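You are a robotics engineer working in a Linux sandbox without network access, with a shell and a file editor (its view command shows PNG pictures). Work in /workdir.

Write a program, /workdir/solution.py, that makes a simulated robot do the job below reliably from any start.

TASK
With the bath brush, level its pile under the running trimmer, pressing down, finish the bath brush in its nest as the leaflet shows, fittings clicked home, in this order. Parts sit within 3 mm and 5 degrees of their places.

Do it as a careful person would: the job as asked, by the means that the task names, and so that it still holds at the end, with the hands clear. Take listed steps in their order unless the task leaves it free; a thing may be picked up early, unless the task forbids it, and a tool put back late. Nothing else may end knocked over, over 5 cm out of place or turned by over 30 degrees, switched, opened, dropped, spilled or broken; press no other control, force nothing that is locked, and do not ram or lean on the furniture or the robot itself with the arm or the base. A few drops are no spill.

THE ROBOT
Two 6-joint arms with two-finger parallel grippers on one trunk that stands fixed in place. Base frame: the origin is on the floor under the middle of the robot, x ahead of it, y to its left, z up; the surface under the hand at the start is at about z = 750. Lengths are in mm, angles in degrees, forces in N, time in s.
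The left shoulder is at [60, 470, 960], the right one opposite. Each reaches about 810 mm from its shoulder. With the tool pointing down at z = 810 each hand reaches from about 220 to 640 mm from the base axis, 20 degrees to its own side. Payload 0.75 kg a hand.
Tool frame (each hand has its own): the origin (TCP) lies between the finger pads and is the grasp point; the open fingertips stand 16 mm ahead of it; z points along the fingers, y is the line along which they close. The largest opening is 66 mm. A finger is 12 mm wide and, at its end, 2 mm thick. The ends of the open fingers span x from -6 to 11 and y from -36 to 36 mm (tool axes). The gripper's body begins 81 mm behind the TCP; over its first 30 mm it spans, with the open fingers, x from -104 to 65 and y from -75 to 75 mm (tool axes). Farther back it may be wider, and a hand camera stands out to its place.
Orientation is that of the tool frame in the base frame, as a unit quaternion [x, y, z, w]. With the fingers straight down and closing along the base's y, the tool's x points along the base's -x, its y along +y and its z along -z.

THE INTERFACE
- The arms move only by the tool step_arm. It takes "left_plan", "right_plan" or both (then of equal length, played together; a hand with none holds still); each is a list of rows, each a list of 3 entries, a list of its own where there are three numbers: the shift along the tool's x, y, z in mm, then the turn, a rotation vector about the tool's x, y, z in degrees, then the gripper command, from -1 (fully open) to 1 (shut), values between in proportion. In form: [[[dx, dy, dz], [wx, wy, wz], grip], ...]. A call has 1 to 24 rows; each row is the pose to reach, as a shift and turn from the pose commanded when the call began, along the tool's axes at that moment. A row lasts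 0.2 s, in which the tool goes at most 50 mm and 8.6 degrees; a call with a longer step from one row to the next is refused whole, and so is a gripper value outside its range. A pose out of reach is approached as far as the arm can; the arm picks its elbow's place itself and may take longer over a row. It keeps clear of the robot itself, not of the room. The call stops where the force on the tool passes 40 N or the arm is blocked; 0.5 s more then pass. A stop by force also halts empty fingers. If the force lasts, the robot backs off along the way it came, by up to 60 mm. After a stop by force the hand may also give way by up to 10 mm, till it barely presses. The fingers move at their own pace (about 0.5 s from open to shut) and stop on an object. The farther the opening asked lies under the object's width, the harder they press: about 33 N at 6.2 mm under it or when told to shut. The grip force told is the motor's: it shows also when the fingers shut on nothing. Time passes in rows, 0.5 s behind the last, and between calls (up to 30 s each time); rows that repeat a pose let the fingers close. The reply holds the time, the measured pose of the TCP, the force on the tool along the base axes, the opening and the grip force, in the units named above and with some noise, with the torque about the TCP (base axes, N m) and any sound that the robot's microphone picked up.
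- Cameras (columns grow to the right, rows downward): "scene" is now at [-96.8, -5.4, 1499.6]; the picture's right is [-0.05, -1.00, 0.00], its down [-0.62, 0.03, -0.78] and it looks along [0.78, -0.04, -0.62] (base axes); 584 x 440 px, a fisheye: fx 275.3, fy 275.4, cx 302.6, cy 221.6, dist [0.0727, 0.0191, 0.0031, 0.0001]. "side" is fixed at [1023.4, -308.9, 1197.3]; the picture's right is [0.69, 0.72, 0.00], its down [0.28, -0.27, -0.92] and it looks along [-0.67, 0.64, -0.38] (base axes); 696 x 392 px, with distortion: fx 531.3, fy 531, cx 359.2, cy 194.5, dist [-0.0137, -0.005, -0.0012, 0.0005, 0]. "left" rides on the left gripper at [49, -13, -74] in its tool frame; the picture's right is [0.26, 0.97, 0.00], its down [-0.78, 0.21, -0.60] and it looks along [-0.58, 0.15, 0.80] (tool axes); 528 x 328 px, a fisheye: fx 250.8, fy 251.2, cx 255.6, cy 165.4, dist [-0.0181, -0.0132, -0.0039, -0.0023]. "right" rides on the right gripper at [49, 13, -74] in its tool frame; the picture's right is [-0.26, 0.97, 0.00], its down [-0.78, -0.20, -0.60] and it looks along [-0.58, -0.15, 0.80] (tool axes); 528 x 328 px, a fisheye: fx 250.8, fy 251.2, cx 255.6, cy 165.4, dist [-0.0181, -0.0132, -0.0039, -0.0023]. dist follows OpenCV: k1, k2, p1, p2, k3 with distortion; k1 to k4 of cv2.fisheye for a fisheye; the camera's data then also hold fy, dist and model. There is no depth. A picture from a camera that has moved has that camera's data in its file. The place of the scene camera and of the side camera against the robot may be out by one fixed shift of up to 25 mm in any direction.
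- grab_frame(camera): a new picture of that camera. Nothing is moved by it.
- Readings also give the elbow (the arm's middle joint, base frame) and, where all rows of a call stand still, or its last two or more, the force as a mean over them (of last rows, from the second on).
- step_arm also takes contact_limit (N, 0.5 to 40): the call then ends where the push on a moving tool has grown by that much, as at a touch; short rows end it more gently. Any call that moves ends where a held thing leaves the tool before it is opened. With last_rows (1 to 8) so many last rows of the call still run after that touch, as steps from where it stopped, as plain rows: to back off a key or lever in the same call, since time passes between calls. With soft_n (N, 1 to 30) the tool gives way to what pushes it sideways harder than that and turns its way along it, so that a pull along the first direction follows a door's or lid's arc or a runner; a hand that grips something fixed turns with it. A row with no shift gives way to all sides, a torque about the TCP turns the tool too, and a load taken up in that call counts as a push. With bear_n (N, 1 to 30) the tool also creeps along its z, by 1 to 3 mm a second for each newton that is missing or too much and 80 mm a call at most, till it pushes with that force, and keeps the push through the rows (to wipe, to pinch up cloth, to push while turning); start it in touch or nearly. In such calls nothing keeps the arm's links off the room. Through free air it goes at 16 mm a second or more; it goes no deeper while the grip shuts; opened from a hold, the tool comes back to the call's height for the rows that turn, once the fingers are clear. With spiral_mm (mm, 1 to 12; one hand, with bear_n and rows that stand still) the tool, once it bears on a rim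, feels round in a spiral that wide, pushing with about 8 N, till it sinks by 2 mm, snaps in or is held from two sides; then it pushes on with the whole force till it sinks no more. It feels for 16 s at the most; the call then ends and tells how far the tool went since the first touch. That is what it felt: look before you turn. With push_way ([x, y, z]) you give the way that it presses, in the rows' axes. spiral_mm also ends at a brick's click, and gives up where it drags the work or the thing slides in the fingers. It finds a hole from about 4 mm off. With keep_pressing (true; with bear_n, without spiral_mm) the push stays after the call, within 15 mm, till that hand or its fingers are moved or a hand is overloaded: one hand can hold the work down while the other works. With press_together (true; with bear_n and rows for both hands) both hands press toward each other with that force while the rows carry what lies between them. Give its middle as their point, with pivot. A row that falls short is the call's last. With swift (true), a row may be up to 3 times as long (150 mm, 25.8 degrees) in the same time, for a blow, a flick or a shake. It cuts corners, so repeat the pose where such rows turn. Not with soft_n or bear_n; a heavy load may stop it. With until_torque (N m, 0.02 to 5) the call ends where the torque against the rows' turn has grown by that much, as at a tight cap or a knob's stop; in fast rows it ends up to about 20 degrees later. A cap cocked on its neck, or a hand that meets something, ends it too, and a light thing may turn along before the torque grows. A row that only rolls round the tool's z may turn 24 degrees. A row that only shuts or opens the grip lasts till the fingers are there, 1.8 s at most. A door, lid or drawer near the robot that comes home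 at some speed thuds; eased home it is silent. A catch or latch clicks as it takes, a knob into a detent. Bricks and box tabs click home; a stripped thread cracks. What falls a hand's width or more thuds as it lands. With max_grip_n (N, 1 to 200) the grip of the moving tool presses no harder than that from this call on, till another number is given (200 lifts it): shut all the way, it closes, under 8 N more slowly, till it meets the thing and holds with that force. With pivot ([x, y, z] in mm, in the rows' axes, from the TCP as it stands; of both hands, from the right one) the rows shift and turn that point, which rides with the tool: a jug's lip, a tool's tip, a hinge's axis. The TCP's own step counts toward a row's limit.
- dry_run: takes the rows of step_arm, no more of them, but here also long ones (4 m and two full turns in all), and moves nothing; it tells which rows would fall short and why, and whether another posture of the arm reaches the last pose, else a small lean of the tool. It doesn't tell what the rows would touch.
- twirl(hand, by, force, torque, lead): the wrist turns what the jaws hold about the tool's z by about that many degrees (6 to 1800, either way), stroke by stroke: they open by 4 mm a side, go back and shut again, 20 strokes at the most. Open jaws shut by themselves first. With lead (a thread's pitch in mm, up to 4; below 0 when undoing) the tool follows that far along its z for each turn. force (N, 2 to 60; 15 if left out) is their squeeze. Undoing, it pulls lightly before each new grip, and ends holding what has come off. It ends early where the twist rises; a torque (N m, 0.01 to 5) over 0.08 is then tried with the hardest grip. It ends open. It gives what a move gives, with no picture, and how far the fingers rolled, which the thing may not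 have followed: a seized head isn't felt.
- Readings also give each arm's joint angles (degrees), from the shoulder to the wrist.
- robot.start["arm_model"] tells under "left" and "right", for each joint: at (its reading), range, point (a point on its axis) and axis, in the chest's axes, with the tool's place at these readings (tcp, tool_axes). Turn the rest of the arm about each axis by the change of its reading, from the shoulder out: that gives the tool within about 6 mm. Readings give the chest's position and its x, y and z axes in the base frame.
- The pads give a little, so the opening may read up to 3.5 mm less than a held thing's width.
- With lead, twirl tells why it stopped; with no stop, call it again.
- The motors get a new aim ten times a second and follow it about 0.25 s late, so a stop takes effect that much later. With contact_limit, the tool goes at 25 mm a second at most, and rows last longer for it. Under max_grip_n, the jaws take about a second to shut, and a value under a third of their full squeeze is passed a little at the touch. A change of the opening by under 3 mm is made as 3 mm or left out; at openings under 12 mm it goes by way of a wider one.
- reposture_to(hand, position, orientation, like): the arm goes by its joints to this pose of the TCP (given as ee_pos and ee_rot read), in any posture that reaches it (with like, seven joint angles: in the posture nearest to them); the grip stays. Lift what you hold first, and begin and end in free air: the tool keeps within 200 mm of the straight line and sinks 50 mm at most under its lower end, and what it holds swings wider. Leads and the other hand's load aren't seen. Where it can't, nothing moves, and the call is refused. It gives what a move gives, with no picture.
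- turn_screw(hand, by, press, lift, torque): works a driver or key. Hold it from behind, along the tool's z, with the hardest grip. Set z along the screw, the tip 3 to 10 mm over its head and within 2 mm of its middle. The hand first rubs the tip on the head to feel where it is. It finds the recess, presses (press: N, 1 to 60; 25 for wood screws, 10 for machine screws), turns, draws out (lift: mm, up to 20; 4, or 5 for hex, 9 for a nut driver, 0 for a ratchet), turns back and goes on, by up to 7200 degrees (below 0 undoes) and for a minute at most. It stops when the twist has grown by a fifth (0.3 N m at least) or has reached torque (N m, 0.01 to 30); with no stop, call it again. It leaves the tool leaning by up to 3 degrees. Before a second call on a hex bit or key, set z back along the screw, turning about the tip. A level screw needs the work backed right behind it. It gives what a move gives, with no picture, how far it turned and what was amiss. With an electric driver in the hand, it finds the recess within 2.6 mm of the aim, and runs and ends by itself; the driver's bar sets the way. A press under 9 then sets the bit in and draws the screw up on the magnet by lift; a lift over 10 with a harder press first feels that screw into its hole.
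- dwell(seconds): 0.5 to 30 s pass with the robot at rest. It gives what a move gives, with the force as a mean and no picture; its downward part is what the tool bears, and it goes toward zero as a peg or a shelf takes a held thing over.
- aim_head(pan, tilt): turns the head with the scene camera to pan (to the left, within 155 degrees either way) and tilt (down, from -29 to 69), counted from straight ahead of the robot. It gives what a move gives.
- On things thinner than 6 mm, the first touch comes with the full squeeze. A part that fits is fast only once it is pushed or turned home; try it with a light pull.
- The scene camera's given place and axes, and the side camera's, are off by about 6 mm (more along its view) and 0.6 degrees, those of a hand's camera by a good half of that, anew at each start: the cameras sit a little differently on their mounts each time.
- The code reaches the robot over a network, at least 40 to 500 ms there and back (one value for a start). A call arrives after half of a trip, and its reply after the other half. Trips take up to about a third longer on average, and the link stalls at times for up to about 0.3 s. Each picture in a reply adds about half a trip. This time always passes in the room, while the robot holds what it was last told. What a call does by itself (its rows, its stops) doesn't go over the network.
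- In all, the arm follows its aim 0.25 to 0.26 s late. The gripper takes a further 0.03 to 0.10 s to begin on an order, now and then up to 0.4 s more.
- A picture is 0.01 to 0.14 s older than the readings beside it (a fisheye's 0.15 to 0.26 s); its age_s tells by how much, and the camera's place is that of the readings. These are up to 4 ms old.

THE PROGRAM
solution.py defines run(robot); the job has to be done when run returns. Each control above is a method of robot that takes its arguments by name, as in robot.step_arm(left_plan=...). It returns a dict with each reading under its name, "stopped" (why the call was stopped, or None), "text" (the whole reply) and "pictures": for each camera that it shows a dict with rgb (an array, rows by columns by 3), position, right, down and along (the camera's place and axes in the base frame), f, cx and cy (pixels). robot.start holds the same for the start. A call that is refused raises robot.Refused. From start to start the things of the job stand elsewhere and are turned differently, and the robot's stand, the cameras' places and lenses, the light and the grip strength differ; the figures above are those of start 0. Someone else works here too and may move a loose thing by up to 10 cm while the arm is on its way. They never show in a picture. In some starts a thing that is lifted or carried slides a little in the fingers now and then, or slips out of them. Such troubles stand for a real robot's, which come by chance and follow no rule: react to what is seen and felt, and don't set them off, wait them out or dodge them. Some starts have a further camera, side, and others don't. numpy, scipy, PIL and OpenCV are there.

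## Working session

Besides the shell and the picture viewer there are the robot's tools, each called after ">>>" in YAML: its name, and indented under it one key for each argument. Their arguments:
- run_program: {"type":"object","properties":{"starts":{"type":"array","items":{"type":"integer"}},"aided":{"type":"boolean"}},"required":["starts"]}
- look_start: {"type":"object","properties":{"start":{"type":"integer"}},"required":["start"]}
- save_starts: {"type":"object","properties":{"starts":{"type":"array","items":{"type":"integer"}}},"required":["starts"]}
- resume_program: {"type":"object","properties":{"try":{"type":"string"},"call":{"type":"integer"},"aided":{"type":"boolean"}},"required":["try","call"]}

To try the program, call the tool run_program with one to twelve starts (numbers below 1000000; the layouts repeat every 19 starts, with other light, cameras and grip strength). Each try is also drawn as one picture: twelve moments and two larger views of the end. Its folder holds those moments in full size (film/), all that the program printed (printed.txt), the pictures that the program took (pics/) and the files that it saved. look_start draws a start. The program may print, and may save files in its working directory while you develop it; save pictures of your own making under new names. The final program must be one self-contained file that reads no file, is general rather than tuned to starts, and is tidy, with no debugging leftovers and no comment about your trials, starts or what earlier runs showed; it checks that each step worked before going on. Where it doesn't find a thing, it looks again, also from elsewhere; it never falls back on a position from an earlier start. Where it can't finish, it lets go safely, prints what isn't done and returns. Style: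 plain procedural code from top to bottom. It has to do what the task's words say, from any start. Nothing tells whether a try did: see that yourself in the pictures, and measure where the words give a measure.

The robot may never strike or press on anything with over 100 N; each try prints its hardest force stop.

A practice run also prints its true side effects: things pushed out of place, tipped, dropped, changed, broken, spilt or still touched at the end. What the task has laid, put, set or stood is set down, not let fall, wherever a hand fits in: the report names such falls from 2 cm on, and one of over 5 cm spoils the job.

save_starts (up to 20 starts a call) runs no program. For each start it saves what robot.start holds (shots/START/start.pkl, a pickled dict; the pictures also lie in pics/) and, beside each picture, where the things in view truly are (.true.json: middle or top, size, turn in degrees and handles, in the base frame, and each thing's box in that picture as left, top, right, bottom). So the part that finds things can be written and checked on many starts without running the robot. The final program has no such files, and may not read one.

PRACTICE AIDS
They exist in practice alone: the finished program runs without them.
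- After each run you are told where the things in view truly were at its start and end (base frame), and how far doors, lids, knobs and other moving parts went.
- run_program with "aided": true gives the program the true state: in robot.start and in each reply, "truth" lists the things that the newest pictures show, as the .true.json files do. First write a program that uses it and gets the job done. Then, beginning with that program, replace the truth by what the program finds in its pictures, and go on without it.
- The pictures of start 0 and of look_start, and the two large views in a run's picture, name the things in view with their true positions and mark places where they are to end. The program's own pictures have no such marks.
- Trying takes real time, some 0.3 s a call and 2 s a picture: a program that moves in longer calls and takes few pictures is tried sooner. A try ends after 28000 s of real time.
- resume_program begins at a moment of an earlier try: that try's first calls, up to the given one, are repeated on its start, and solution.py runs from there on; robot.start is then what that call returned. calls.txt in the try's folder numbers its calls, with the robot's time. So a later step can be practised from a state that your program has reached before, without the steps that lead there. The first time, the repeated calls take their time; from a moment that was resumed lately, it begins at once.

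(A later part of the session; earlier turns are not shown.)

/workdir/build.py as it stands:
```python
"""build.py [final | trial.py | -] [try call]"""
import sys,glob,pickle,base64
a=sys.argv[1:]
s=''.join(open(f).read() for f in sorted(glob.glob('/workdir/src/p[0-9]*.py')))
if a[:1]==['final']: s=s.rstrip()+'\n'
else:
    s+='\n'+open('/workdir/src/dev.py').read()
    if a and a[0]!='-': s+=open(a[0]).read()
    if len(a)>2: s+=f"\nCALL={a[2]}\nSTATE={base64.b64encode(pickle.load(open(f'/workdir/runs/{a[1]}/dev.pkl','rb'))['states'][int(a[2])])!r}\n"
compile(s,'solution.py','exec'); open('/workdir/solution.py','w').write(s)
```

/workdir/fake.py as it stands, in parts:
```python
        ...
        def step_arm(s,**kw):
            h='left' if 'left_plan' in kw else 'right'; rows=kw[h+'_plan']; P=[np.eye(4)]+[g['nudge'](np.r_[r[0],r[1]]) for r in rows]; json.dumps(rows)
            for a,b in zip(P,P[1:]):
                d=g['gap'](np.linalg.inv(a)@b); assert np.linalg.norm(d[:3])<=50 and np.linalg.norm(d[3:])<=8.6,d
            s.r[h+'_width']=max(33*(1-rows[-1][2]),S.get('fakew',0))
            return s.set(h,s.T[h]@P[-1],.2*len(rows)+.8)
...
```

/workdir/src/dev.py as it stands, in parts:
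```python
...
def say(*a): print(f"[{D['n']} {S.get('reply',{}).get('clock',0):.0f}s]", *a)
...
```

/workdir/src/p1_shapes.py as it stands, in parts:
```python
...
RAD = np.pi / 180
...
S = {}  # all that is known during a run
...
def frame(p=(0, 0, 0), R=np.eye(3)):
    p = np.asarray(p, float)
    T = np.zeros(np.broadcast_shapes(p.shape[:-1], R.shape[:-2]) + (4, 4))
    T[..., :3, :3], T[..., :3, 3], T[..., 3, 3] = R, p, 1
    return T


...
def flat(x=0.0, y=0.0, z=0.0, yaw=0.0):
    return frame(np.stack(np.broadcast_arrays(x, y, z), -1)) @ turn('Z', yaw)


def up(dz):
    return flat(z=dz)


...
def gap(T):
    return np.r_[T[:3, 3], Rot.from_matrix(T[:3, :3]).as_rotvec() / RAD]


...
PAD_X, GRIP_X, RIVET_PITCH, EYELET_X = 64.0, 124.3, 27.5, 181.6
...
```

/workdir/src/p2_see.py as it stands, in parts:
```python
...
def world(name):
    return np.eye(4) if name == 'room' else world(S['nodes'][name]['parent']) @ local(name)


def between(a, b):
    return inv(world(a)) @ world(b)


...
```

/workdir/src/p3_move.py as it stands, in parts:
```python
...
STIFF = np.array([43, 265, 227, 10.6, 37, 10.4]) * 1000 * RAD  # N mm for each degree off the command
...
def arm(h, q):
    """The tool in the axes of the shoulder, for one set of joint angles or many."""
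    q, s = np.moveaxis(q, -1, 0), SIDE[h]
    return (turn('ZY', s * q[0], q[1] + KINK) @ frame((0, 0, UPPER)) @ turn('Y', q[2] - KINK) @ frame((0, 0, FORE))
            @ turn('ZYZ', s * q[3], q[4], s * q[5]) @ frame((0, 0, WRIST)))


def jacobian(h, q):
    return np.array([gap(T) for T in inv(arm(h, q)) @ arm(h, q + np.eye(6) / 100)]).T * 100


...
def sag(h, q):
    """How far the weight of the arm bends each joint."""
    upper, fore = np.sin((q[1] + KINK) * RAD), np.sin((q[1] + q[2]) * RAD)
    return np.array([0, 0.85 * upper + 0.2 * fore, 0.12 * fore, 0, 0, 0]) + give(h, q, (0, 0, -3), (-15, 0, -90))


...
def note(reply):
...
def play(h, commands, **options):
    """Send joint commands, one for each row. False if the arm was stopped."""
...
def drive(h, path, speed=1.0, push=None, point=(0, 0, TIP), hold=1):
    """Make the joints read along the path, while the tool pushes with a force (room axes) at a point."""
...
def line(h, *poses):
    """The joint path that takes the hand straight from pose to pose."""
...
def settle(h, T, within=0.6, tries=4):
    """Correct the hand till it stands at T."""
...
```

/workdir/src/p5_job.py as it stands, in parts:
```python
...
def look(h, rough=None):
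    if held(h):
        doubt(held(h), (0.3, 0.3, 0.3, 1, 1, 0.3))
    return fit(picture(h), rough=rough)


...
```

View /workdir/v/a.png

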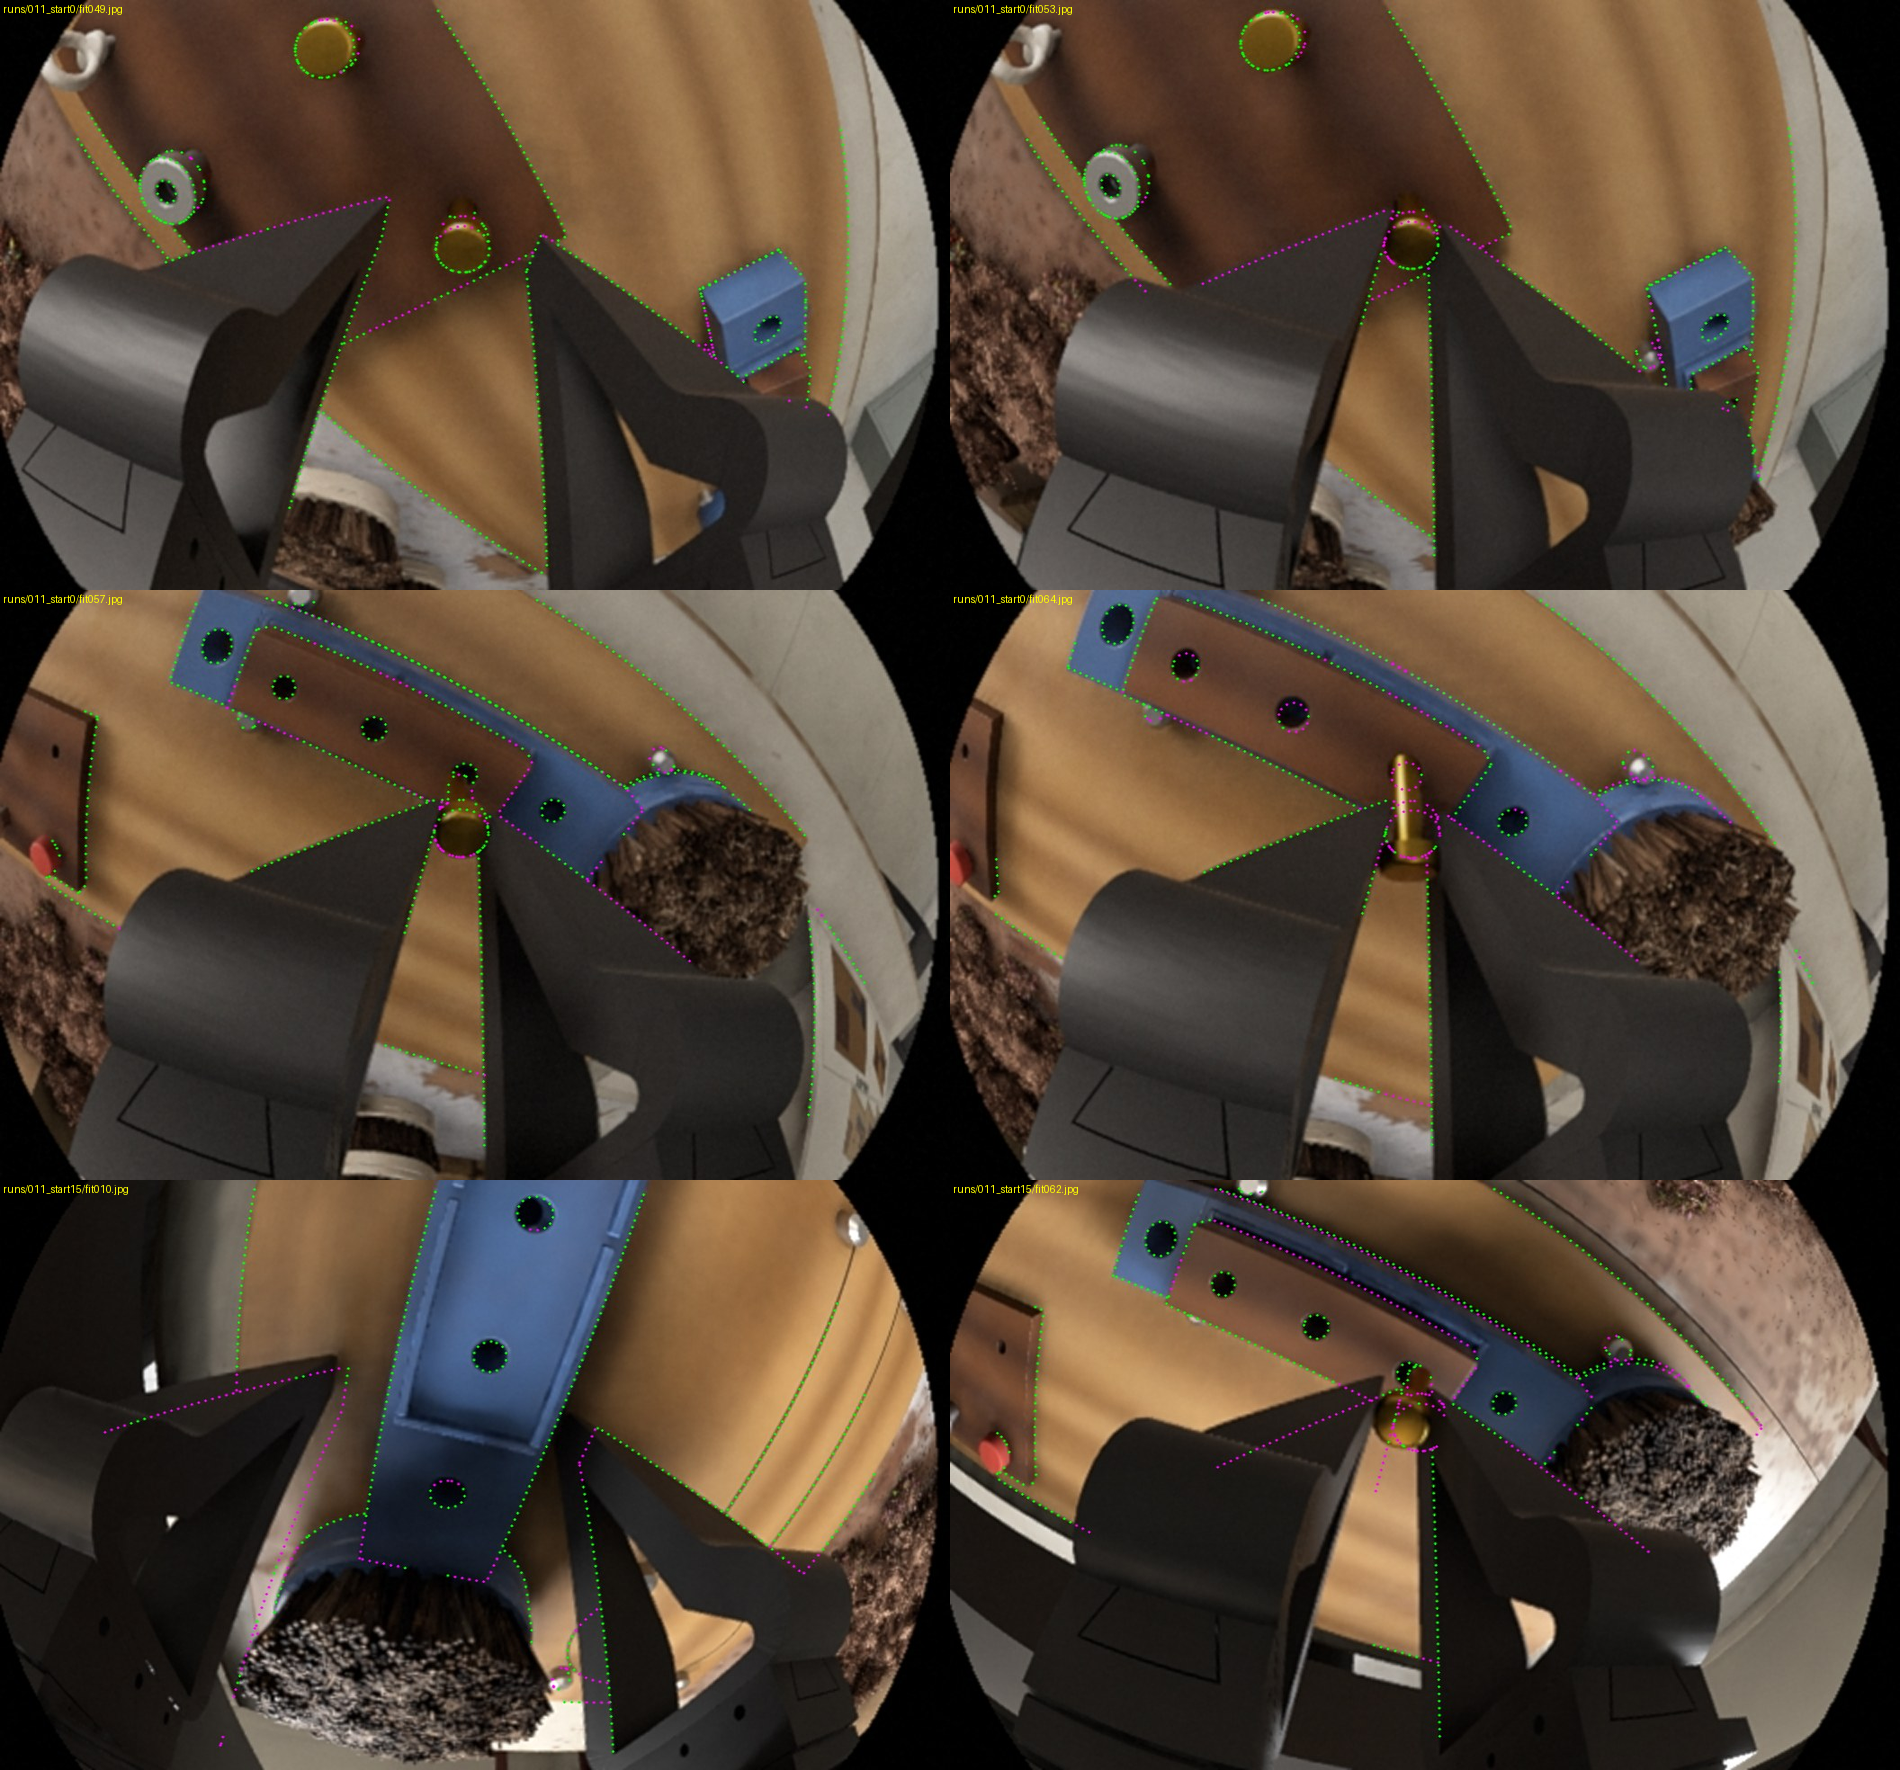

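```bash
cd /workdir; cat > lab.py <<'E'
import pickle,zlib,glob,sys,time,os
exec(''.join(open(f).read() for f in sorted(glob.glob('/workdir/src/p[0-9]*.py'))))
np.set_printoptions(precision=2,suppress=True,linewidth=220)
def load(t): return pickle.load(open(f'/workdir/runs/{t}/dev.pkl','rb'))
def state(d,n): S.clear(); S.update(pickle.loads(zlib.decompress(d['states'][n])))
E
cat > /tmp/a.py <<'E'
exec(open('lab.py').read())
rows=[]
for t in('011_start0','011_start15'):
    d=load(t)
    for e in d['log']:
        if e[1]=='step_arm' and 'left_plan' in e[2] and e[0] in d['states']:
            state(d,e[0]); h='left'; q=S['q'][h]; R=arm(h,q)[:3,:3]; r=e[3]
            if len(e[2]['left_plan'])==24 or r['stopped']: continue
            tau=np.r_[R.T@r[h+'_ft_force']/RAD,R.T@r[h+'_moment']*1000]@jacobian(h,q)
            rows.append((e[0],q,S['aim'][h]-q,tau/STIFF,sag(h,q)))
for n,q,e,t,s in rows[:46]:
    res=e+s-t; print(n,'tau',(t*100).astype(int),'res',(res*100).astype(int),jacobian('left',q)@res)
E
python /tmp/a.py
```

```text
2 tau [ -43   -4  -42 -154 -150   45] res [113 -50  69 147 154 -31] [12.15 -3.98  1.55  0.53  2.3   1.58]
7 tau [ 80  23  77  34 268 -71] res [ -89   32 -129  -13 -292  149] [  1.77 -19.12  -3.1    3.5    1.7   -2.31]
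9 tau [ 62  14  75 -20 283 -53] res [-103   52 -159   57 -273   78] [  4.07 -19.66  -2.78   3.09   2.34  -2.13]
11 tau [  7  19  72 -31 239  24] res [ -43   48 -156   48 -221  -71] [  6.92 -15.52  -2.78   2.67   2.01   0.03]
12 tau [ 30 -11  -3  35  23  46] res [-31  34 -27 -38 -33 -50] [-2.06 -3.62  1.46  0.4  -0.13  0.42]
14 tau [ -32   10  -55   12 -225    6] res [  45 -104   93   11  219  -16] [-4.89 11.08 -3.24 -1.69 -1.25  0.53]
16 tau [ -25  -14  -43  -34 -116  -31] res [-3 12 80 39 87 31] [-5.55  7.52  3.59 -1.55 -0.95 -0.68]
17 tau [  60   16  -24  122 -116   -8] res [-118  -58    6 -146  121   22] [-10.12  -4.69  -3.68   0.09  -1.17  -0.3 ]
18 tau [ 32  14  20  62  25 -12] res [-84 -10 -38 -61 -45   9] [-2.12 -8.03 -2.11  1.    0.29 -0.48]
19 tau [  0  11   0  12 -18   1] res [-19   0 -18   5   1 -52] [ 0.03 -1.75 -0.7   0.12  0.14  0.29]
20 tau [-30 -23 -19  38 -18 -14] res [ 11  95  36 -33   0  25] [-3.87  4.27  7.31 -0.88 -1.03  0.09]
21 tau [ -8  11  58  20 189  38] res [ -18    4  -88   -2 -211  -40] [  7.93 -11.44  -2.7    2.3    1.85   0.26]
22 tau [27 35 28 55  8 10] res [-42 -97 -89 -12   3 -57] [ 3.64 -8.71 -9.5   1.47  1.12  0.28]
24 tau [-25  26  91 -81 390 -25] res [   2   10 -108   88 -427   51] [18.98 -7.94 -4.4   2.1   4.9  -0.73]
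26 tau [ 69 -16  -3 112  40  24] res [-103  124  -71 -108   29  -36] [ -7.49 -11.21   7.69   0.42  -1.19  -0.24]
28 tau [ 22  32  86  -1 346 -25] res [ -54    9 -103   -1 -373   46] [ 13.18 -14.07  -4.33   2.51   3.97  -0.95]
29 tau [   9  -27  -95  125 -410   50] res [  -5  -61  176 -112  365  -77] [-19.93   7.54   2.6   -1.7   -4.61   1.13]
30 tau [ -68   -6  -86  -83 -422  -20] res [ 76 -71  95 108 411  -5] [-9.49 18.57 -1.74 -3.18 -3.19  0.36]
31 tau [ 40   9   0 144 -28  71] res [ -78   12  -44 -143   42  -96] [ -5.53 -10.47  -1.31   1.05  -0.75   0.8 ]
32 tau [  11  -30  -52   -7 -189   -3] res [-17   9  55  19 180  12] [-8.79  4.11  3.44 -1.46 -1.97 -0.42]
34 tau [  53   -3  -75  195 -284   60] res [ -80  -61   75 -181  303  -87] [-17.06   3.36  -1.49  -1.4   -3.13   1.24]
36 tau [ 14   4  51   0 197  25] res [  -9   46 -116   12 -210  -47] [  9.62 -10.53  -1.37   2.     1.97   0.34]
38 tau [ 20 -26 -29  93 -41  34] res [-57  68  83 -66  -5 -83] [-9.5   0.89  7.75 -0.68 -1.37  0.62]
39 tau [ 49 -78 -38 114  80   1] res [ -91  160   75  -81 -142  -41] [-9.84 -3.37 13.58 -0.18 -1.11 -0.08]
40 tau [ 36 -59 -16 106 103  15] res [ -48  131   25  -90 -155  -29] [-4.47 -4.6   9.8   0.5  -0.54  0.34]
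41 tau [-11 -96 -61  19  40 -19] res [ -5 216 106   2 -92  -7] [-8.03  6.11 18.99 -1.63 -1.63 -0.17]
42 tau [ -39 -126  -70   55   59  -35] res [ 35 298 138 -63 -92  37] [-10.74   9.93  25.99  -2.13  -2.8    0.18]
43 tau [ 10  13   4  19 -10  30] res [-19 -41 -39 -29 -13 -34] [ 1.75 -4.39 -4.41  0.82  0.5   0.4 ]
44 tau [52 52 50 73 44 23] res [ -61 -139 -116  -74  -38    5] [  4.88 -12.7  -14.49   2.51   1.64  -0.04]
46 tau [ -2  22  85   9 396  44] res [  21   79 -172    4 -415  -98] [  3.68 -21.16  -1.13   5.07   0.36   1.25]
48 tau [  2 -34 -23  45   0   9] res [-18 107  42 -42   3 -17] [-4.18  4.96 12.22 -1.5  -0.5   0.06]
50 tau [-51 -22 -30 -50 -95 -46] res [ 32  94   9  78 135  56] [ 4.5   8.16  9.59 -2.45  0.56 -0.58]
51 tau [ 74  22  60  79 251  59] res [-116    2 -162  -54 -230  -95] [-11.24 -17.71  -8.4    3.99  -0.25   0.07]
52 tau [ 14   1  -3  49 -12  -1] res [-18  21 -38 -48  15   1] [-3.26 -1.18  0.04  0.05 -0.45 -0.02]
54 tau [  16    8  -34   52 -174   43] res [ -80  -58   40  -16  167 -114] [-0.49  9.12 -2.48 -1.24  0.77  0.45]
56 tau [ 28  15  73   0 252  35] res [ -77   41 -164   27 -221  -73] [-13.98 -12.2   -4.55   2.97  -1.89  -0.12]
58 tau [ 14  -9  34   5 152 -22] res [ -26   50  -63   30 -134   10] [-5.52 -5.94  0.58  1.35 -0.7  -0.53]
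59 tau [-33  10 -15 -14 -88  34] res [ 51 -78  42  47  57 -55] [ 6.19 -0.18 -3.24  0.03  0.45  0.82]
60 tau [  1 -52 -59  31 -70 -46] res [ 20 105  93 -13  64  37] [ 6.19  8.6  11.13 -2.23  1.42 -0.24]
61 tau [ -64 -130 -104   43  -12   32] res [ 60 282 147 -15   0 -74] [10.44 11.94 25.49 -3.64  2.35  1.13]
62 tau [-288 -111  -86 -381  -34  -25] res [401 279 158 470  59  28] [42.43 -6.   27.23 -2.11  5.81  0.49]
63 tau [-279 -121 -103 -419  -96  -24] res [421 268 194 526 149 -29] [47.79 -2.68 28.05 -2.84  6.77  0.82]
65 tau [-269 -106 -109 -378 -153   18] res [381 229 185 456 202 -44] [44.45 -0.02 24.88 -3.16  6.4   1.05]
66 tau [-185 -115 -107 -180 -109   12] res [297 283 192 255 163 -38] [35.27  6.78 28.42 -4.23  5.27  1.39]
67 tau [-207 -147 -114 -241  -72  -10] res [319 345 218 308 125 -16] [38.43  6.94 33.81 -4.43  5.86  0.99]
68 tau [-224 -185 -156 -173 -109    0] res [333 420 282 241 162 -36] [41.57 13.92 41.48 -6.19  6.46  1.66]
```

```bash
cd /workdir; cat > /tmp/a.py <<'E'
exec(open('lab.py').read())
for t,lo,hi in(('011_start0',22,39),('011_start15',17,23),('011_start15',39,45),('011_start15',59,67)):
    d=load(t)
    for e in d['log']:
        if e[1]=='step_arm' and 'left_plan' in e[2] and lo<=e[0]<hi:
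            h='left'; state(d,e[0]-1); q0,a0=S['q'][h],S['aim'][h]; state(d,e[0]); q=S['q'][h]; a=S['aim'][h]
            f=lambda v:' '.join('%5d'%x for x in np.clip(v*100,-999,999))
            print(e[0],'%2d'%len(e[2]['left_plan']),'da',f(a-a0),'|dq',f(q-q0),'|a-q+s',f(a-q+sag(h,q)))
E
python /tmp/a.py
```

```text
22  4 da     4  -395  -115    21   449   -50 |dq    -7  -321   -82    -2   416    -4 |a-q+s   -14   -61   -61    43    11   -47
24 12 da   999   999  -999   137   999   999 |dq   999   999  -999   171   999   999 |a-q+s   -23    36   -16     7   -37    25
26  5 da    -9   428   172    -7  -510   -70 |dq    -1   372   205    -2  -613   -37 |a-q+s   -33   107   -74     3    70   -12
28  4 da    -6    92  -231    -9    99    67 |dq    -9   168  -309    -5   199    41 |a-q+s   -32    42   -16    -3   -27    21
29  4 da    32  -154   246    -7  -134   -65 |dq    -3   -23   149   -22  -118   -16 |a-q+s     4   -88    80    12   -44   -27
30  2 da    31   -40   -50    41    11    26 |dq    27   -51    21    28   -21    24 |a-q+s     7   -77     9    25   -10   -25
31  2 da   -83   100   -49   -38     9   -24 |dq   -38     0     3   -14   -13   -25 |a-q+s   -37    22   -44     1    13   -24
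32  3 da    30   -44    50    12   -10    24 |dq     0    -2     2     2    12    -9 |a-q+s    -5   -20     2    11    -9     9
34 12 da  -999  -999   999    21  -999  -999 |dq  -999  -999   999    20  -999  -999 |a-q+s   -27   -65     0    14    19   -27
36  4 da    31   229  -148    66  -101   -17 |dq     0   131  -109    70   -57   -20 |a-q+s     5    51   -65    12   -12   -22
38  2 da   -40    31   149     0   -62   -27 |dq     0    56    12    -6   -34    -4 |a-q+s   -37    41    53    26   -47   -48
17  9 da  -999   839  -999    38   999  -999 |dq  -974   920  -999    67   999  -999 |a-q+s   -39    40   -26    -6    -4   -22
19  2 da   -33   -32   -69   -56    91   -42 |dq   -37   -17    18   -24    52   -10 |a-q+s   -26    12   -86   -32    30   -49
20  2 da    74    45   -59    11    34   -26 |dq    22    32  -141   -12   108   -44 |a-q+s    24    25    -4    -7   -43   -31
21  2 da   -72  -104   179    13   -91    67 |dq    -8    -6   114    34  -120     1 |a-q+s   -39   -73    60   -30   -14    35
22  2 da    28    -7  -134   -49    68    16 |dq     0     0   -60   -70    92    29 |a-q+s   -11   -80   -12    -7   -38    21
39  4 da  -106    59   237   102  -192   -97 |dq   -37    45   176    74  -176   -25 |a-q+s   -56   122    61    74   -54   -92
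41  2 da    56    28  -145    22    39   -57 |dq     8    21   -31    66    -3   -84 |a-q+s     1   119   -32    28    -6   -56
42  2 da   -34   -47   105   -69    27    85 |dq     0    -1    45   -29    28    15 |a-q+s   -32    72    27   -11    -7    13
43  2 da     0     0  -139   -13   -10    19 |dq     0     0   -73   -65    11    41 |a-q+s   -32    72   -38    41   -28    -8
44  2 da     0     0   133    76    -9   -71 |dq     5     1    55    75   -18   -18 |a-q+s   -37    71    39    41   -19   -61
59 13 da   669   999  -999   -71   999  -999 |dq   639   999  -999   -45   999  -999 |a-q+s     8   124   -38     4   -25   -86
61  5 da   -28   126   188   -61  -177    28 |dq    -2    78   199   -40  -215   -31 |a-q+s   -20   144     2   -14     4   -31
63  2 da    58    48  -167   -99    70    86 |dq     6    62  -112   -92   125    27 |a-q+s    30   104     0   -19   -58    22
64  2 da    21  -130   192    -4   -99    56 |dq    26   -19   115   -42   -96    47 |a-q+s    26    -6    76    18   -61    31
65  2 da   -35   -19  -121    63    36     9 |dq     5    -7     0    45     3    32 |a-q+s   -15   -18   -45    35   -28     7
66  2 da   -30   -11   -22   -33    13   -73 |dq    -8    -6   -10   -16    -5     8 |a-q+s   -37   -24   -58    18    -9   -75
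```

```bash
cd /workdir; cat > /tmp/a.py <<'E'
exec(open('lab.py').read())
M=[]
for t,lo,hi in(('011_start0',22,39),('011_start15',17,23),('011_start15',59,67)):
    d=load(t)
    for e in d['log']:
        if e[1]=='step_arm' and 'left_plan' in e[2] and lo<=e[0]<hi:
            h='left'; state(d,e[0]-1); q0,a0=S['q'][h],S['aim'][h]; state(d,e[0]); q=S['q'][h]; a=S['aim'][h]; r=e[3]
            f=lambda v:' '.join('%5d'%x for x in np.clip(v*100,-999,999)); raw=np.delete(r['left_joint angles'],2)
            T=frame(r[h + '_ee_pos'], Rot.from_quat(r[h + '_ee_rot']).as_matrix())
            print(e[0],'q-raw',f(q-raw),'|a-raw+s',f(a-raw+sag(h,q)),gap(inv(flat(60,470,960)@arm(h,raw))@T))
print(e[3]['text'] if len(e)==4 else '')
print(r['text'])
E
python /tmp/a.py
```

```text
22 q-raw    -4    -7     3    -8     9    15 |a-raw+s   -19   -68   -57    34    21   -31 [-0.66  0.01 -0.33 -0.   -0.11 -0.15]
24 q-raw    -4     2    -3     1    -1     2 |a-raw+s   -28    38   -19     8   -39    28 [-0.02 -0.41  0.01  0.    0.03 -0.07]
26 q-raw     6    -8     6    -1    -9     9 |a-raw+s   -27    99   -68     1    61    -2 [ 0.45  0.36 -0.44  0.09  0.09 -0.03]
28 q-raw    -2     0    -3    -4     7    13 |a-raw+s   -34    43   -19    -7   -20    35 [-0.25 -0.21 -0.1   0.01 -0.07 -0.15]
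29 q-raw     4    -3     6     3     0    -2 |a-raw+s     8   -92    86    15   -45   -30 [ 0.07  0.53 -0.01 -0.03  0.01  0.06]
30 q-raw     1    -5     7     1    -2     1 |a-raw+s     9   -82    16    26   -13   -23 [-0.02  0.27 -0.14  0.    0.02 -0.  ]
31 q-raw     3     5     1    -3     3     6 |a-raw+s   -34    27   -43    -2    16   -18 [-0.21  0.35  0.6  -0.03 -0.11 -0.02]
32 q-raw     2     3     3     0    -4     6 |a-raw+s    -3   -17     6    10   -13    16 [-0.03  0.25  0.51 -0.   -0.03 -0.05]
34 q-raw    -3     7   -10    -1     7     1 |a-raw+s   -30   -58   -11    13    27   -25 [ 0.02 -0.42  0.05 -0.03 -0.04 -0.04]
36 q-raw    -4     1     5     5   -11    -1 |a-raw+s     0    52   -60    18   -23   -23 [-0.13 -0.15  0.28  0.01  0.08 -0.08]
38 q-raw     7     2    -4    -7    10     7 |a-raw+s   -29    44    48    18   -36   -40 [ 0.15  0.28 -0.02 -0.02 -0.12  0.04]
17 q-raw    -2     3    -4     6    -1     7 |a-raw+s   -41    43   -31     0    -5   -14 [-0.18  0.13  0.05  0.03 -0.05 -0.13]
19 q-raw     2    -1     5     6    -4     1 |a-raw+s   -24    10   -81   -25    26   -47 [-0.19 -0.39  0.07  0.04 -0.05 -0.02]
20 q-raw    -4     0    -5     3     3    -2 |a-raw+s    19    26   -10    -4   -39   -34 [ 0.07  0.39 -0.2   0.03 -0.02 -0.03]
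21 q-raw    -3    -5     8     8   -17    -1 |a-raw+s   -42   -78    68   -21   -31    33 [-0.22  0.2  -0.12 -0.04 -0.19 -0.05]
22 q-raw    -2     4    -2     7    -4   -11 |a-raw+s   -13   -76   -15     0   -43    10 [-0.14  0.1   0.32  0.05 -0.07  0.07]
59 q-raw     0     4    -4     3     0     3 |a-raw+s     8   128   -42     7   -24   -82 [ 0.02  0.13  0.18 -0.   -0.03 -0.06]
61 q-raw     0     0     2     2     3    -2 |a-raw+s   -20   144     5   -12     7   -33 [-0.12 -0.25  0.17  0.05 -0.04  0.01]
63 q-raw    -3     9   -10     9    15    -9 |a-raw+s    27   114   -11    -9   -42    12 [-0.07 -0.16  0.36  0.13 -0.15  0.02]
64 q-raw    -7     0     4     7     0    -2 |a-raw+s    19    -6    80    26   -61    28 [ 0.29 -0.36  0.21  0.01 -0.08 -0.08]
65 q-raw    -1     2     4     2    -7     0 |a-raw+s   -16   -16   -40    38   -35     7 [-0.03 -0.08  0.45 -0.02 -0.02 -0.03]
66 q-raw     0    -3    -5     6    -2     9 |a-raw+s   -37   -28   -63    25   -12   -66 [ 0.02  0.54 -0.59 -0.13 -0.01 -0.13]
clock: 106.9
left_ee_pos: [351.7, 44.1, 828.1]
left_ee_rot: [0.992, 0.128, 0.007, 0.01]
left_ft_force: [-0.4, -1.6, -3.2]
left_mean force: [0.25, -0.96, -4.5]
left_moment: [-0.07, -0.13, 0.07]
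left_width: 26.4
left_finger_force: 0.1
left_joint angles: [55.7, 39.9, 0.0, 74.5, -0.2, 64.2, -109.6]
left_elbow: [193.9, 273.2, 1152.0]
right_ee_pos: [116.6, -258.6, 1111.1]
right_ee_rot: [-0.386, 0.92, 0.046, 0.036]
right_ft_force: [-1.4, 0.5, 0.3]
right_mean force: [-0.31, -0.2, 0.04]
right_moment: [-0.02, -0.02, -0.05]
right_width: 66.0
right_finger_force: 0.0
right_joint angles: [75.0, -29.9, 0.0, 108.4, 0.0, 94.9, 29.4]
right_elbow: [35.1, -564.9, 1249.7]
chest position: [-0.0, -0.0, 960.0]
chest axes: [[1.0, 0.0, 0.0], [0.0, 1.0, 0.0], [0.0, 0.0, 1.0]]
head pan, tilt: [11.9, 44.1]
stops so far: 2, the hardest at 40 N
clock: 88.1
left_ee_pos: [359.4, 39.1, 826.0]
left_ee_rot: [0.992, 0.122, 0.025, 0.014]
left_ft_force: [1.3, -1.5, -3.7]
left_moment: [0.03, 0.12, 0.1]
left_width: 10.0
left_finger_force: 33.1
left_joint angles: [55.9, 40.9, 0.0, 73.3, -2.1, 63.2, -109.3]
left_elbow: [195.1, 269.8, 1148.0]
right_ee_pos: [116.5, -258.6, 1111.1]
right_ee_rot: [-0.386, 0.921, 0.046, 0.036]
right_ft_force: [0.5, 0.4, 0.5]
right_moment: [0.02, 0.02, -0.06]
right_width: 66.0
right_finger_force: 0.1
right_joint angles: [75.0, -29.9, 0.0, 108.4, 0.0, 94.9, 29.4]
right_elbow: [35.1, -564.9, 1249.7]
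left joints allow a turn about the tool's z of: [60.0, -280.0]
chest position: [-0.0, -0.0, 960.0]
chest axes: [[1.0, 0.0, 0.0], [0.0, 1.0, 0.0], [0.0, 0.0, 1.0]]
head pan, tilt: [11.9, 44.1]
stops so far: 1, the hardest at 40 N
```

```bash
cd /workdir; tail -15 runs/010_start0/solution.py; head -52 runs/010_start0/printed.txt | cut -c1-150
```

```text
import pickle
def run(robot):
    init(robot); log=[]; rng=np.random.default_rng(1)
    for h,p,yaw in(('left',[380,150,900],-45),('right',[380,-150,900],45)):
        p=np.array(p,float); repo(h,p,Rt(yaw,15)); q0=ik(h,p,Rt(yaw,15))
        def rec(tag,q): log.append((h,tag,q,ik(h,*pose(h)),joints(h),S['r'][h+'_ft_force'],S['r'][h+'_moment'],S['r']['clock']))
        for k in list(range(0,12))+list(range(12,-12,-1))+list(range(-12,4)):
            q=q0+0.15*k*np.array([1,1,-1,1,1,1]); play(h,[fk(h,q)]*2); rec('tri',q)
        for k in range(3): S['r']=robot.dwell(seconds=3); rec('dwell',q)
        for k in range(22):
            a=yaw*rng.uniform(.9,1.1); r=rng.uniform(330,520); t=rng.uniform(10,40)
            P=shoulder(h)+[r*np.cos(np.radians(a)),r*np.sin(np.radians(a)),rng.uniform(-70,40)]; R=Rt(a+rng.uniform(-30,30),t)
            goj(h,P,R); play(h,[S['cmd'][h]]*2); rec('big',ik(h,*S['cmd'][h]))
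        if h=='left': goj(h,[330,380,1080],Rt(-15,30))
    pickle.dump(log,open('log1.pkl','wb')); print(' '*3000)
repo l t 1.5 p [376.6 155.7 892.5] e [-3.4  5.7 -7.5] dq [-0.14  0.21  1.08 -0.22 -0.04  0.75] F [-4.4, 4.3, 0.3] w 66.1 q [ 45.  15. 104.  -0.  47.  
 l t 2.5 p [377.  155.3 892.4] e [-3.   5.3 -7.6] dq [-0.14  0.31  0.94 -0.22 -0.01  0.75] F [-4.0, 4.3, 0.6] w 66.1 q [ 45.  15. 104.  -0.  47.   1.]
 l t 3.5 p [375.8 154.2 891.2] e [-3.2  5.5 -8.3] dq [-0.25  0.42  0.9   0.16  0.11  0.21] F [-6.7, 5.7, 0.1] w 66.1 q [ 45.  16. 104.   0.  47.   0.]
 l t 4.6 p [375.8 154.  891.3] e [-2.3  6.5 -7.7] dq [-0.41  0.22  1.14  0.1  -0.22 -0.  ] F [-4.2, 4.6, 0.3] w 66.1 q [ 45.  16. 104.   0.  47.   0.]
 l t 5.6 p [374.7 152.7 890.3] e [-2.4  6.5 -8.2] dq [-0.33  0.3   1.1  -0.11 -0.17 -0.14] F [-3.7, 5.1, 0.4] w 66.1 q [ 45.  16. 104.   0.  47.   0.]
 l t 6.6 p [373.8 151.7 889.4] e [-2.3  6.7 -8.6] dq [-0.39  0.38  1.05  0.02 -0.07 -0.22] F [-5.0, 4.7, -0.9] w 66.1 q [ 45.  16. 103.   1.  48.   0.
 l t 7.6 p [372.6 150.2 889.1] e [-2.5  6.5 -8.4] dq [-0.27  0.3   1.17 -0.22 -0.25 -0.05] F [-4.5, 6.6, 0.7] w 66.1 q [ 45.  16. 103.   1.  48.   0.]
 l t 8.7 p [371.3 148.9 889.2] e [-2.8  6.4 -7.9] dq [-0.32  0.37  0.86  0.02  0.31 -0.16] F [-5.3, 7.2, -0.3] w 66.1 q [ 46.  16. 103.   1.  48.   1.
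 l t 9.7 p [369.9 147.6 888.9] e [-3.2  6.4 -7.7] dq [-0.2   0.24  1.06 -0.19  0.09 -0.17] F [-3.2, 6.2, 0.2] w 66.1 q [ 46.  16. 103.   1.  48.   1.]
 l t 10.7 p [367.9 146.1 887.6] e [-4.2  6.1 -8.5] dq [-0.14  0.34  1.04 -0.04  0.23 -0.12] F [-6.0, 6.5, -0.6] w 66.1 q [ 46.  17. 103.   1.  48.   1
 l t 11.7 p [367.5 145.3 888. ] e [-3.6  6.5 -7.6] dq [-0.17  0.21  1.08 -0.23  0.17 -0.13] F [-5.4, 6.2, -0.1] w 66.1 q [ 46.  17. 102.   1.  48.   1
 l t 12.7 p [366.6 143.8 887.6] e [-3.5  6.3 -7.5] dq [-0.08  0.17  1.15 -0.44 -0.01 -0.01] F [-4.9, 6.0, 0.0] w 66.1 q [ 46.  17. 102.   1.  48.   1.
 l t 13.8 p [365.7 142.7 886.7] e [-3.4  6.4 -7.9] dq [-0.17  0.32  0.98 -0.25  0.24 -0.14] F [-4.9, 6.8, 0.2] w 66.1 q [ 46.  17. 102.   1.  49.   1.
 l t 14.8 p [366.1 141.8 886.2] e [-2.   6.7 -7.9] dq [-0.27  0.36  0.93 -0.41  0.09 -0.23] F [-5.0, 7.4, 0.6] w 66.1 q [ 46.  17. 102.   1.  49.   2.
 l t 15.8 p [366.4 141.3 886.6] e [-2.7  5.  -8. ] dq [-0.1   0.57  0.6  -0.27  0.36 -0.06] F [-5.3, 4.7, -0.6] w 66.1 q [ 47.  17. 102.   1.  49.   2
 l t 16.8 p [366.4 141.1 886.3] e [-3.7  3.6 -8.8] dq [ 0.07  0.77  0.44 -0.12  0.47  0.11] F [-2.6, 3.2, 0.2] w 66.1 q [ 47.  17. 102.   2.  49.   2.
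 l t 17.9 p [367.8 140.7 886.7] e [-3.3  1.9 -8.9] dq [ 0.2   0.88  0.33 -0.19  0.2   0.21] F [0.2, -1.1, 0.4] w 66.1 q [ 46.  17. 102.   1.  48.   2.
 l t 18.9 p [367.8 140.7 886.7] e [-4.3  0.7 -9.4] dq [ 0.35  1.03  0.18 -0.04  0.35  0.36] F [0.3, -1.8, 0.2] w 66.1 q [ 46.  17. 102.   1.  48.   2.
 l t 19.9 p [368.6 141.5 885.9] e [ -4.5   0.3 -10.7] dq [0.39 1.15 0.29 0.02 0.07 0.45] F [3.9, -6.3, 0.9] w 66.1 q [ 46.  17. 102.   1.  48.   1.] 
 l t 20.9 p [369.4 142.4 886. ] e [ -4.7  -0.1 -11.1] dq [0.37 1.27 0.15 0.22 0.23 0.4 ] F [4.4, -5.8, -1.3] w 66.1 q [ 46.  17. 102.   1.  48.   1.] 
 l t 21.9 p [370.8 144.4 885.4] e [ -4.3   0.7 -12.1] dq [0.22 1.42 0.13 0.34 0.3  0.12] F [4.8, -6.8, -1.5] w 66.1 q [ 46.  17. 102.   1.  48.   1.] 
 l t 23.0 p [371.8 146.1 886.1] e [ -4.3   1.1 -11.9] dq [ 0.31  1.34  0.22 -0.04  0.27  0.15] F [6.0, -5.7, -1.8] w 66.1 q [ 46.  17. 102.   0.  48. 
 l t 24.0 p [372.3 146.5 886.2] e [ -4.8   0.3 -12.3] dq [ 0.47  1.4   0.2  -0.17  0.2   0.59] F [4.3, -6.5, -1.5] w 66.1 q [ 46.  17. 102.   0.  48. 
 l t 25.0 p [373.2 147.6 885.9] e [ -4.9   0.1 -13.1] dq [ 0.47  1.58  0.07 -0.12  0.35  0.65] F [5.7, -7.5, -2.5] w 66.1 q [ 46.  17. 103.   0.  48. 
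 l t 26.2 p [374.7 149.3 886.2] e [ -4.3   0.6 -13.3] dq [ 0.29  1.67 -0.05  0.17  0.53  0.13] F [5.2, -7.0, -2.1] w 66.1 q [ 45.  17. 103.   0.  48. 
 l t 27.3 p [376.2 150.3 886.8] e [ -3.8   0.3 -13.2] dq [ 0.22  1.72 -0.15  0.28  0.52 -0.02] F [5.4, -6.2, -1.6] w 66.1 q [ 45.  17. 103.   0.  48. 
 l t 28.3 p [377.5 151.2 887.4] e [ -3.5  -0.1 -13.1] dq [ 0.38  1.72 -0.15 -0.2   0.38  0.25] F [5.1, -5.5, -1.5] w 66.1 q [ 45.  17. 103.  -0.  47. 
 l t 29.3 p [378.  152.5 888.2] e [ -3.9  -0.  -12.8] dq [ 0.39  1.65 -0.11 -0.1   0.45  0.5 ] F [5.6, -6.4, -1.9] w 66.1 q [ 45.  17. 103.  -0.  47. 
 l t 30.3 p [379.1 154.4 888.5] e [ -3.7   0.6 -13. ] dq [ 0.29  1.7  -0.18 -0.01  0.66  0.44] F [5.7, -6.6, -1.5] w 66.1 q [ 45.  16. 103.  -0.  47. 
 l t 31.4 p [379.6 155.1 889.1] e [ -4.2   0.1 -12.9] dq [0.31 1.48 0.23 0.19 0.01 0.28] F [4.8, -4.8, -1.7] w 66.1 q [ 45.  16. 104.  -0.  46.  -0.] 
 l t 32.4 p [380.9 156.9 889.3] e [ -3.8   0.6 -13.2] dq [0.22 1.53 0.2  0.21 0.07 0.27] F [3.9, -5.2, -2.6] w 66.1 q [ 44.  16. 104.  -0.  46.  -1.] 
 l t 33.4 p [382.7 157.3 889.5] e [ -2.9  -0.3 -13.5] dq [ 0.3   1.66  0.1  -0.06 -0.16  0.09] F [6.1, -6.4, -2.3] w 66.1 q [ 44.  16. 104.  -1.  46. 
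 l t 34.4 p [383.3 158.6 889.6] e [ -3.3  -0.3 -13.8] dq [ 0.33  1.74  0.02 -0.06  0.03  0.47] F [5.0, -6.7, -2.8] w 66.1 q [ 44.  16. 104.  -1.  46. 
 l t 35.4 p [384.3 160.  890.7] e [ -3.2  -0.1 -13.2] dq [ 0.26  1.7  -0.05  0.11  0.19  0.38] F [5.5, -7.3, -1.5] w 66.1 q [ 44.  16. 104.  -1.  46. 
 l t 36.5 p [384.9 161.5 891.3] e [ -3.5   0.1 -13.1] dq [ 0.41  1.55  0.19 -0.35 -0.06  0.5 ] F [6.3, -6.5, -1.9] w 66.1 q [ 44.  15. 104.  -2.  46. 
 l t 37.5 p [385.3 162.4 892.2] e [ -4.   -0.3 -12.7] dq [ 0.43  1.57  0.04 -0.18  0.23  0.66] F [6.3, -6.7, -2.4] w 66.1 q [ 44.  15. 104.  -2.  46. 
 l t 38.5 p [386.  163.9 892.4] e [ -4.2  -0.1 -13. ] dq [0.32 1.54 0.14 0.15 0.15 0.44] F [4.7, -5.6, -1.5] w 66.1 q [ 44.  15. 104.  -2.  46.  -1.] 
 l t 39.5 p [386.8 164.5 893.6] e [ -4.2  -0.7 -12.3] dq [ 0.47  1.49  0.09 -0.09  0.16  0.43] F [6.1, -6.9, -1.2] w 66.1 q [ 44.  15. 105.  -2.  45. 
 l t 40.5 p [386.8 164.7 893.6] e [ -3.4   0.7 -11.8] dq [ 0.3   1.32  0.27 -0.24 -0.01  0.25] F [4.3, -3.8, -1.9] w 66.1 q [ 44.  15. 105.  -2.  45. 
 l t 41.8 p [385.6 165.1 893.3] e [ -3.7   2.4 -11.6] dq [ 0.12  1.14  0.47 -0.08  0.11  0.04] F [-0.8, -1.2, -1.1] w 66.1 q [ 44.  15. 105.  -2.  46.
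 l t 42.8 p [385.1 164.3 893.4] e [ -3.3   2.9 -11. ] dq [ 0.03  1.05  0.5  -0.04  0.09 -0.17] F [-1.1, -0.3, -1.9] w 66.1 q [ 44.  15. 105.  -1.  46.
 l t 43.8 p [384.4 165.2 893.4] e [ -3.1   5.1 -10.5] dq [-0.15  0.81  0.73 -0.16  0.16  0.14] F [-2.3, 3.3, -1.1] w 66.1 q [ 44.  15. 105.  -1.  46. 
 l t 44.8 p [384.4 165.  893.5] e [-2.2  6.1 -9.9] dq [-0.27  0.68  0.84 -0.33  0.03  0.14] F [-1.0, 3.8, -0.1] w 66.1 q [ 44.  15. 105.  -1.  46.  -1
 l t 45.9 p [383.6 163.8 893.4] e [-2.   6.2 -9.6] dq [-0.27  0.56  0.98 -0.39 -0.17  0.09] F [-2.5, 3.8, -0.4] w 66.1 q [ 44.  15. 105.  -1.  46.  -1
 l t 46.9 p [381.4 163.4 893.3] e [-3.3  7.1 -9.2] dq [-0.22  0.4   1.07 -0.41  0.17  0.31] F [-4.8, 7.0, -0.5] w 66.1 q [ 44.  15. 105.  -1.  46.  -1
 l t 47.9 p [381.  162.2 893.6] e [-2.8  7.2 -8.4] dq [-0.27  0.3   1.09 -0.41  0.07 -0.05] F [-4.3, 6.1, 0.3] w 66.1 q [ 44.  15. 105.  -1.  46.  -0.
 l t 48.9 p [379.8 160.3 893. ] e [-3.   6.5 -8.5] dq [-0.38  0.28  1.18  0.19 -0.15 -0.14] F [-5.8, 5.7, -0.6] w 66.1 q [ 44.  15. 104.  -0.  46.  -0
 l t 50.0 p [378.5 158.8 893. ] e [-3.4  6.3 -8. ] dq [-0.25  0.15  1.29 -0.04 -0.28 -0.07] F [-4.3, 5.3, 0.2] w 66.1 q [ 44.  15. 104.  -0.  46.  -0.
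 l t 51.0 p [378.  158.3 892.4] e [-3.   7.  -8.1] dq [-0.43  0.24  1.14  0.18  0.02 -0.32] F [-5.5, 6.1, -0.4] w 66.1 q [ 44.  15. 104.   0.  47.  -0
 l t 52.0 p [377.4 157.1 891.7] e [-2.6  7.1 -8.3] dq [-0.41  0.21  1.25 -0.01 -0.22 -0.42] F [-5.3, 6.3, 0.2] w 66.1 q [ 45.  16. 104.   0.  47.  -0.
 l t 53.0 p [376.2 156.  890.9] e [-2.8  7.3 -8.6] dq [-0.45  0.31  1.13  0.17  0.03 -0.51] F [-5.6, 6.7, -0.1] w 66.1 q [ 45.  16. 104.   0.  47.  -0
 l t 54.0 p [375.9 154.3 891.3] e [-2.2  6.8 -7.7] dq [-0.4   0.28  1.   -0.05  0.04 -0.42] F [-4.3, 4.9, -0.1] w 66.1 q [ 45.  16. 104.   0.  47.  -0
```

```bash
cd /workdir; cat > x2.py <<'E'
def trial(robot):
    h='left'; name='rivet 1'; seat=flat(GRIP_X-RIVET_PITCH,0,29); T0=world(h)
    drive(h,line(h,up(25)@T0),.5)
    a=S['q'][h]-sag(h,S['q'][h]); q0=S['q'][h].copy(); f=lambda v:' '.join('%5d'%x for x in np.clip(v*100,-999,999))
    def go(d,n): play(h,[a+d]*n); print(n,f(np.array(d)),'|',f(S['q'][h]-q0-d))
    e=np.array([0,0,0,1,1,0.])
    for k in range(6): go(e*(-1)**k,1)
    for k in range(3): go(-e,2)
    for k in range(6): go(e*(-1)**k,3)
    e=np.array([1,1.5,-3,1,1.5,1.])
    for k in range(6): go(e*(-1)**k,1)
    for k in range(3): go(-e,2)
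    for k in range(6): go(e*(-1)**k,3)
    drive(h,line(h,up(4)@T0),.3); look(h); settle(h,T0,1.5); say(gap(inv(seat)@between('brush',name)))
    note(robot.step_arm(left_plan=[[[0,0,0],[0,0,0],1]]*10,bear_n=14,spiral_mm=4)); say(gap(inv(seat)@between('brush',name)),S['reply']['left_ft_force']); look(h)
E
python build.py x2.py 011_start0 59
```

```text
(no output)
```

>>> resume_program:
  try: "011_start0"
  call: 59
  aided: true

```text
start 0: the program ran to its end; ended at 118 s after 36 calls; force stops 0; side effects: bath grip is still touched; bath rivet is still touched; picture: runs/012_start0/film.png
truly, at the start (base frame, mm): bath brush middle [465.0, 252.0, 789.0], turned -89.0 degrees; work board middle [414.0, 163.0, 762.0], turned -89.0 degrees; wooden grip middle [362.0, 18.0, 771.0], turned -89.0 degrees; brass rivet middle [431.0, 69.0, 780.0], turned -89.0 degrees; brass rivet middle [432.0, 19.0, 780.0], turned -89.0 degrees; brass rivet middle [432.0, -31.0, 780.0], turned -89.0 degrees; red thumb pad middle [486.0, 70.0, 776.0], turned -89.0 degrees; steel eyelet middle [487.0, 20.0, 777.0], turned -89.0 degrees; white hanging loop middle [487.0, -31.0, 784.0], turned -89.0 degrees; rough brush middle [646.0, 331.0, 911.0], turned 60.0 degrees; fibre wad middle [583.0, 38.0, 754.0]; rough brush middle [644.0, 330.0, 865.0], turned 10.0 degrees; fibre wad middle [593.0, 87.0, 754.0]; matted fibre clump middle [631.0, 11.0, 757.0], turned -90.0 degrees; rough brush middle [642.0, 329.0, 819.0], turned -40.0 degrees; fibre wad middle [643.0, -36.0, 756.0]
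truly, at the end (base frame, mm): bath brush middle [357.0, 252.0, 789.0], turned -89.0 degrees; work board middle [414.0, 163.0, 762.0], turned -89.0 degrees; wooden grip middle [358.0, 204.0, 789.0], turned -89.0 degrees; brass rivet middle [357.0, 232.0, 788.0], turned -119.0 degrees; brass rivet middle [432.0, 19.0, 780.0], turned -89.0 degrees; brass rivet middle [432.0, -31.0, 780.0], turned -89.0 degrees; red thumb pad middle [486.0, 70.0, 776.0], turned -89.0 degrees; steel eyelet middle [487.0, 20.0, 777.0], turned -89.0 degrees; white hanging loop middle [487.0, -31.0, 784.0], turned -89.0 degrees; rough brush middle [598.0, 205.0, 773.0], turned 0.0 degrees; fibre wad middle [593.0, 87.0, 754.0]; fibre wad middle [631.0, 128.0, 755.0]; rough brush middle [639.0, 328.0, 773.0], turned -90.0 degrees; rough brush middle [642.0, 329.0, 819.0], turned -40.0 degrees; fibre wad middle [583.0, 38.0, 754.0]; rough brush middle [644.0, 330.0, 865.0], turned 10.0 degrees
```

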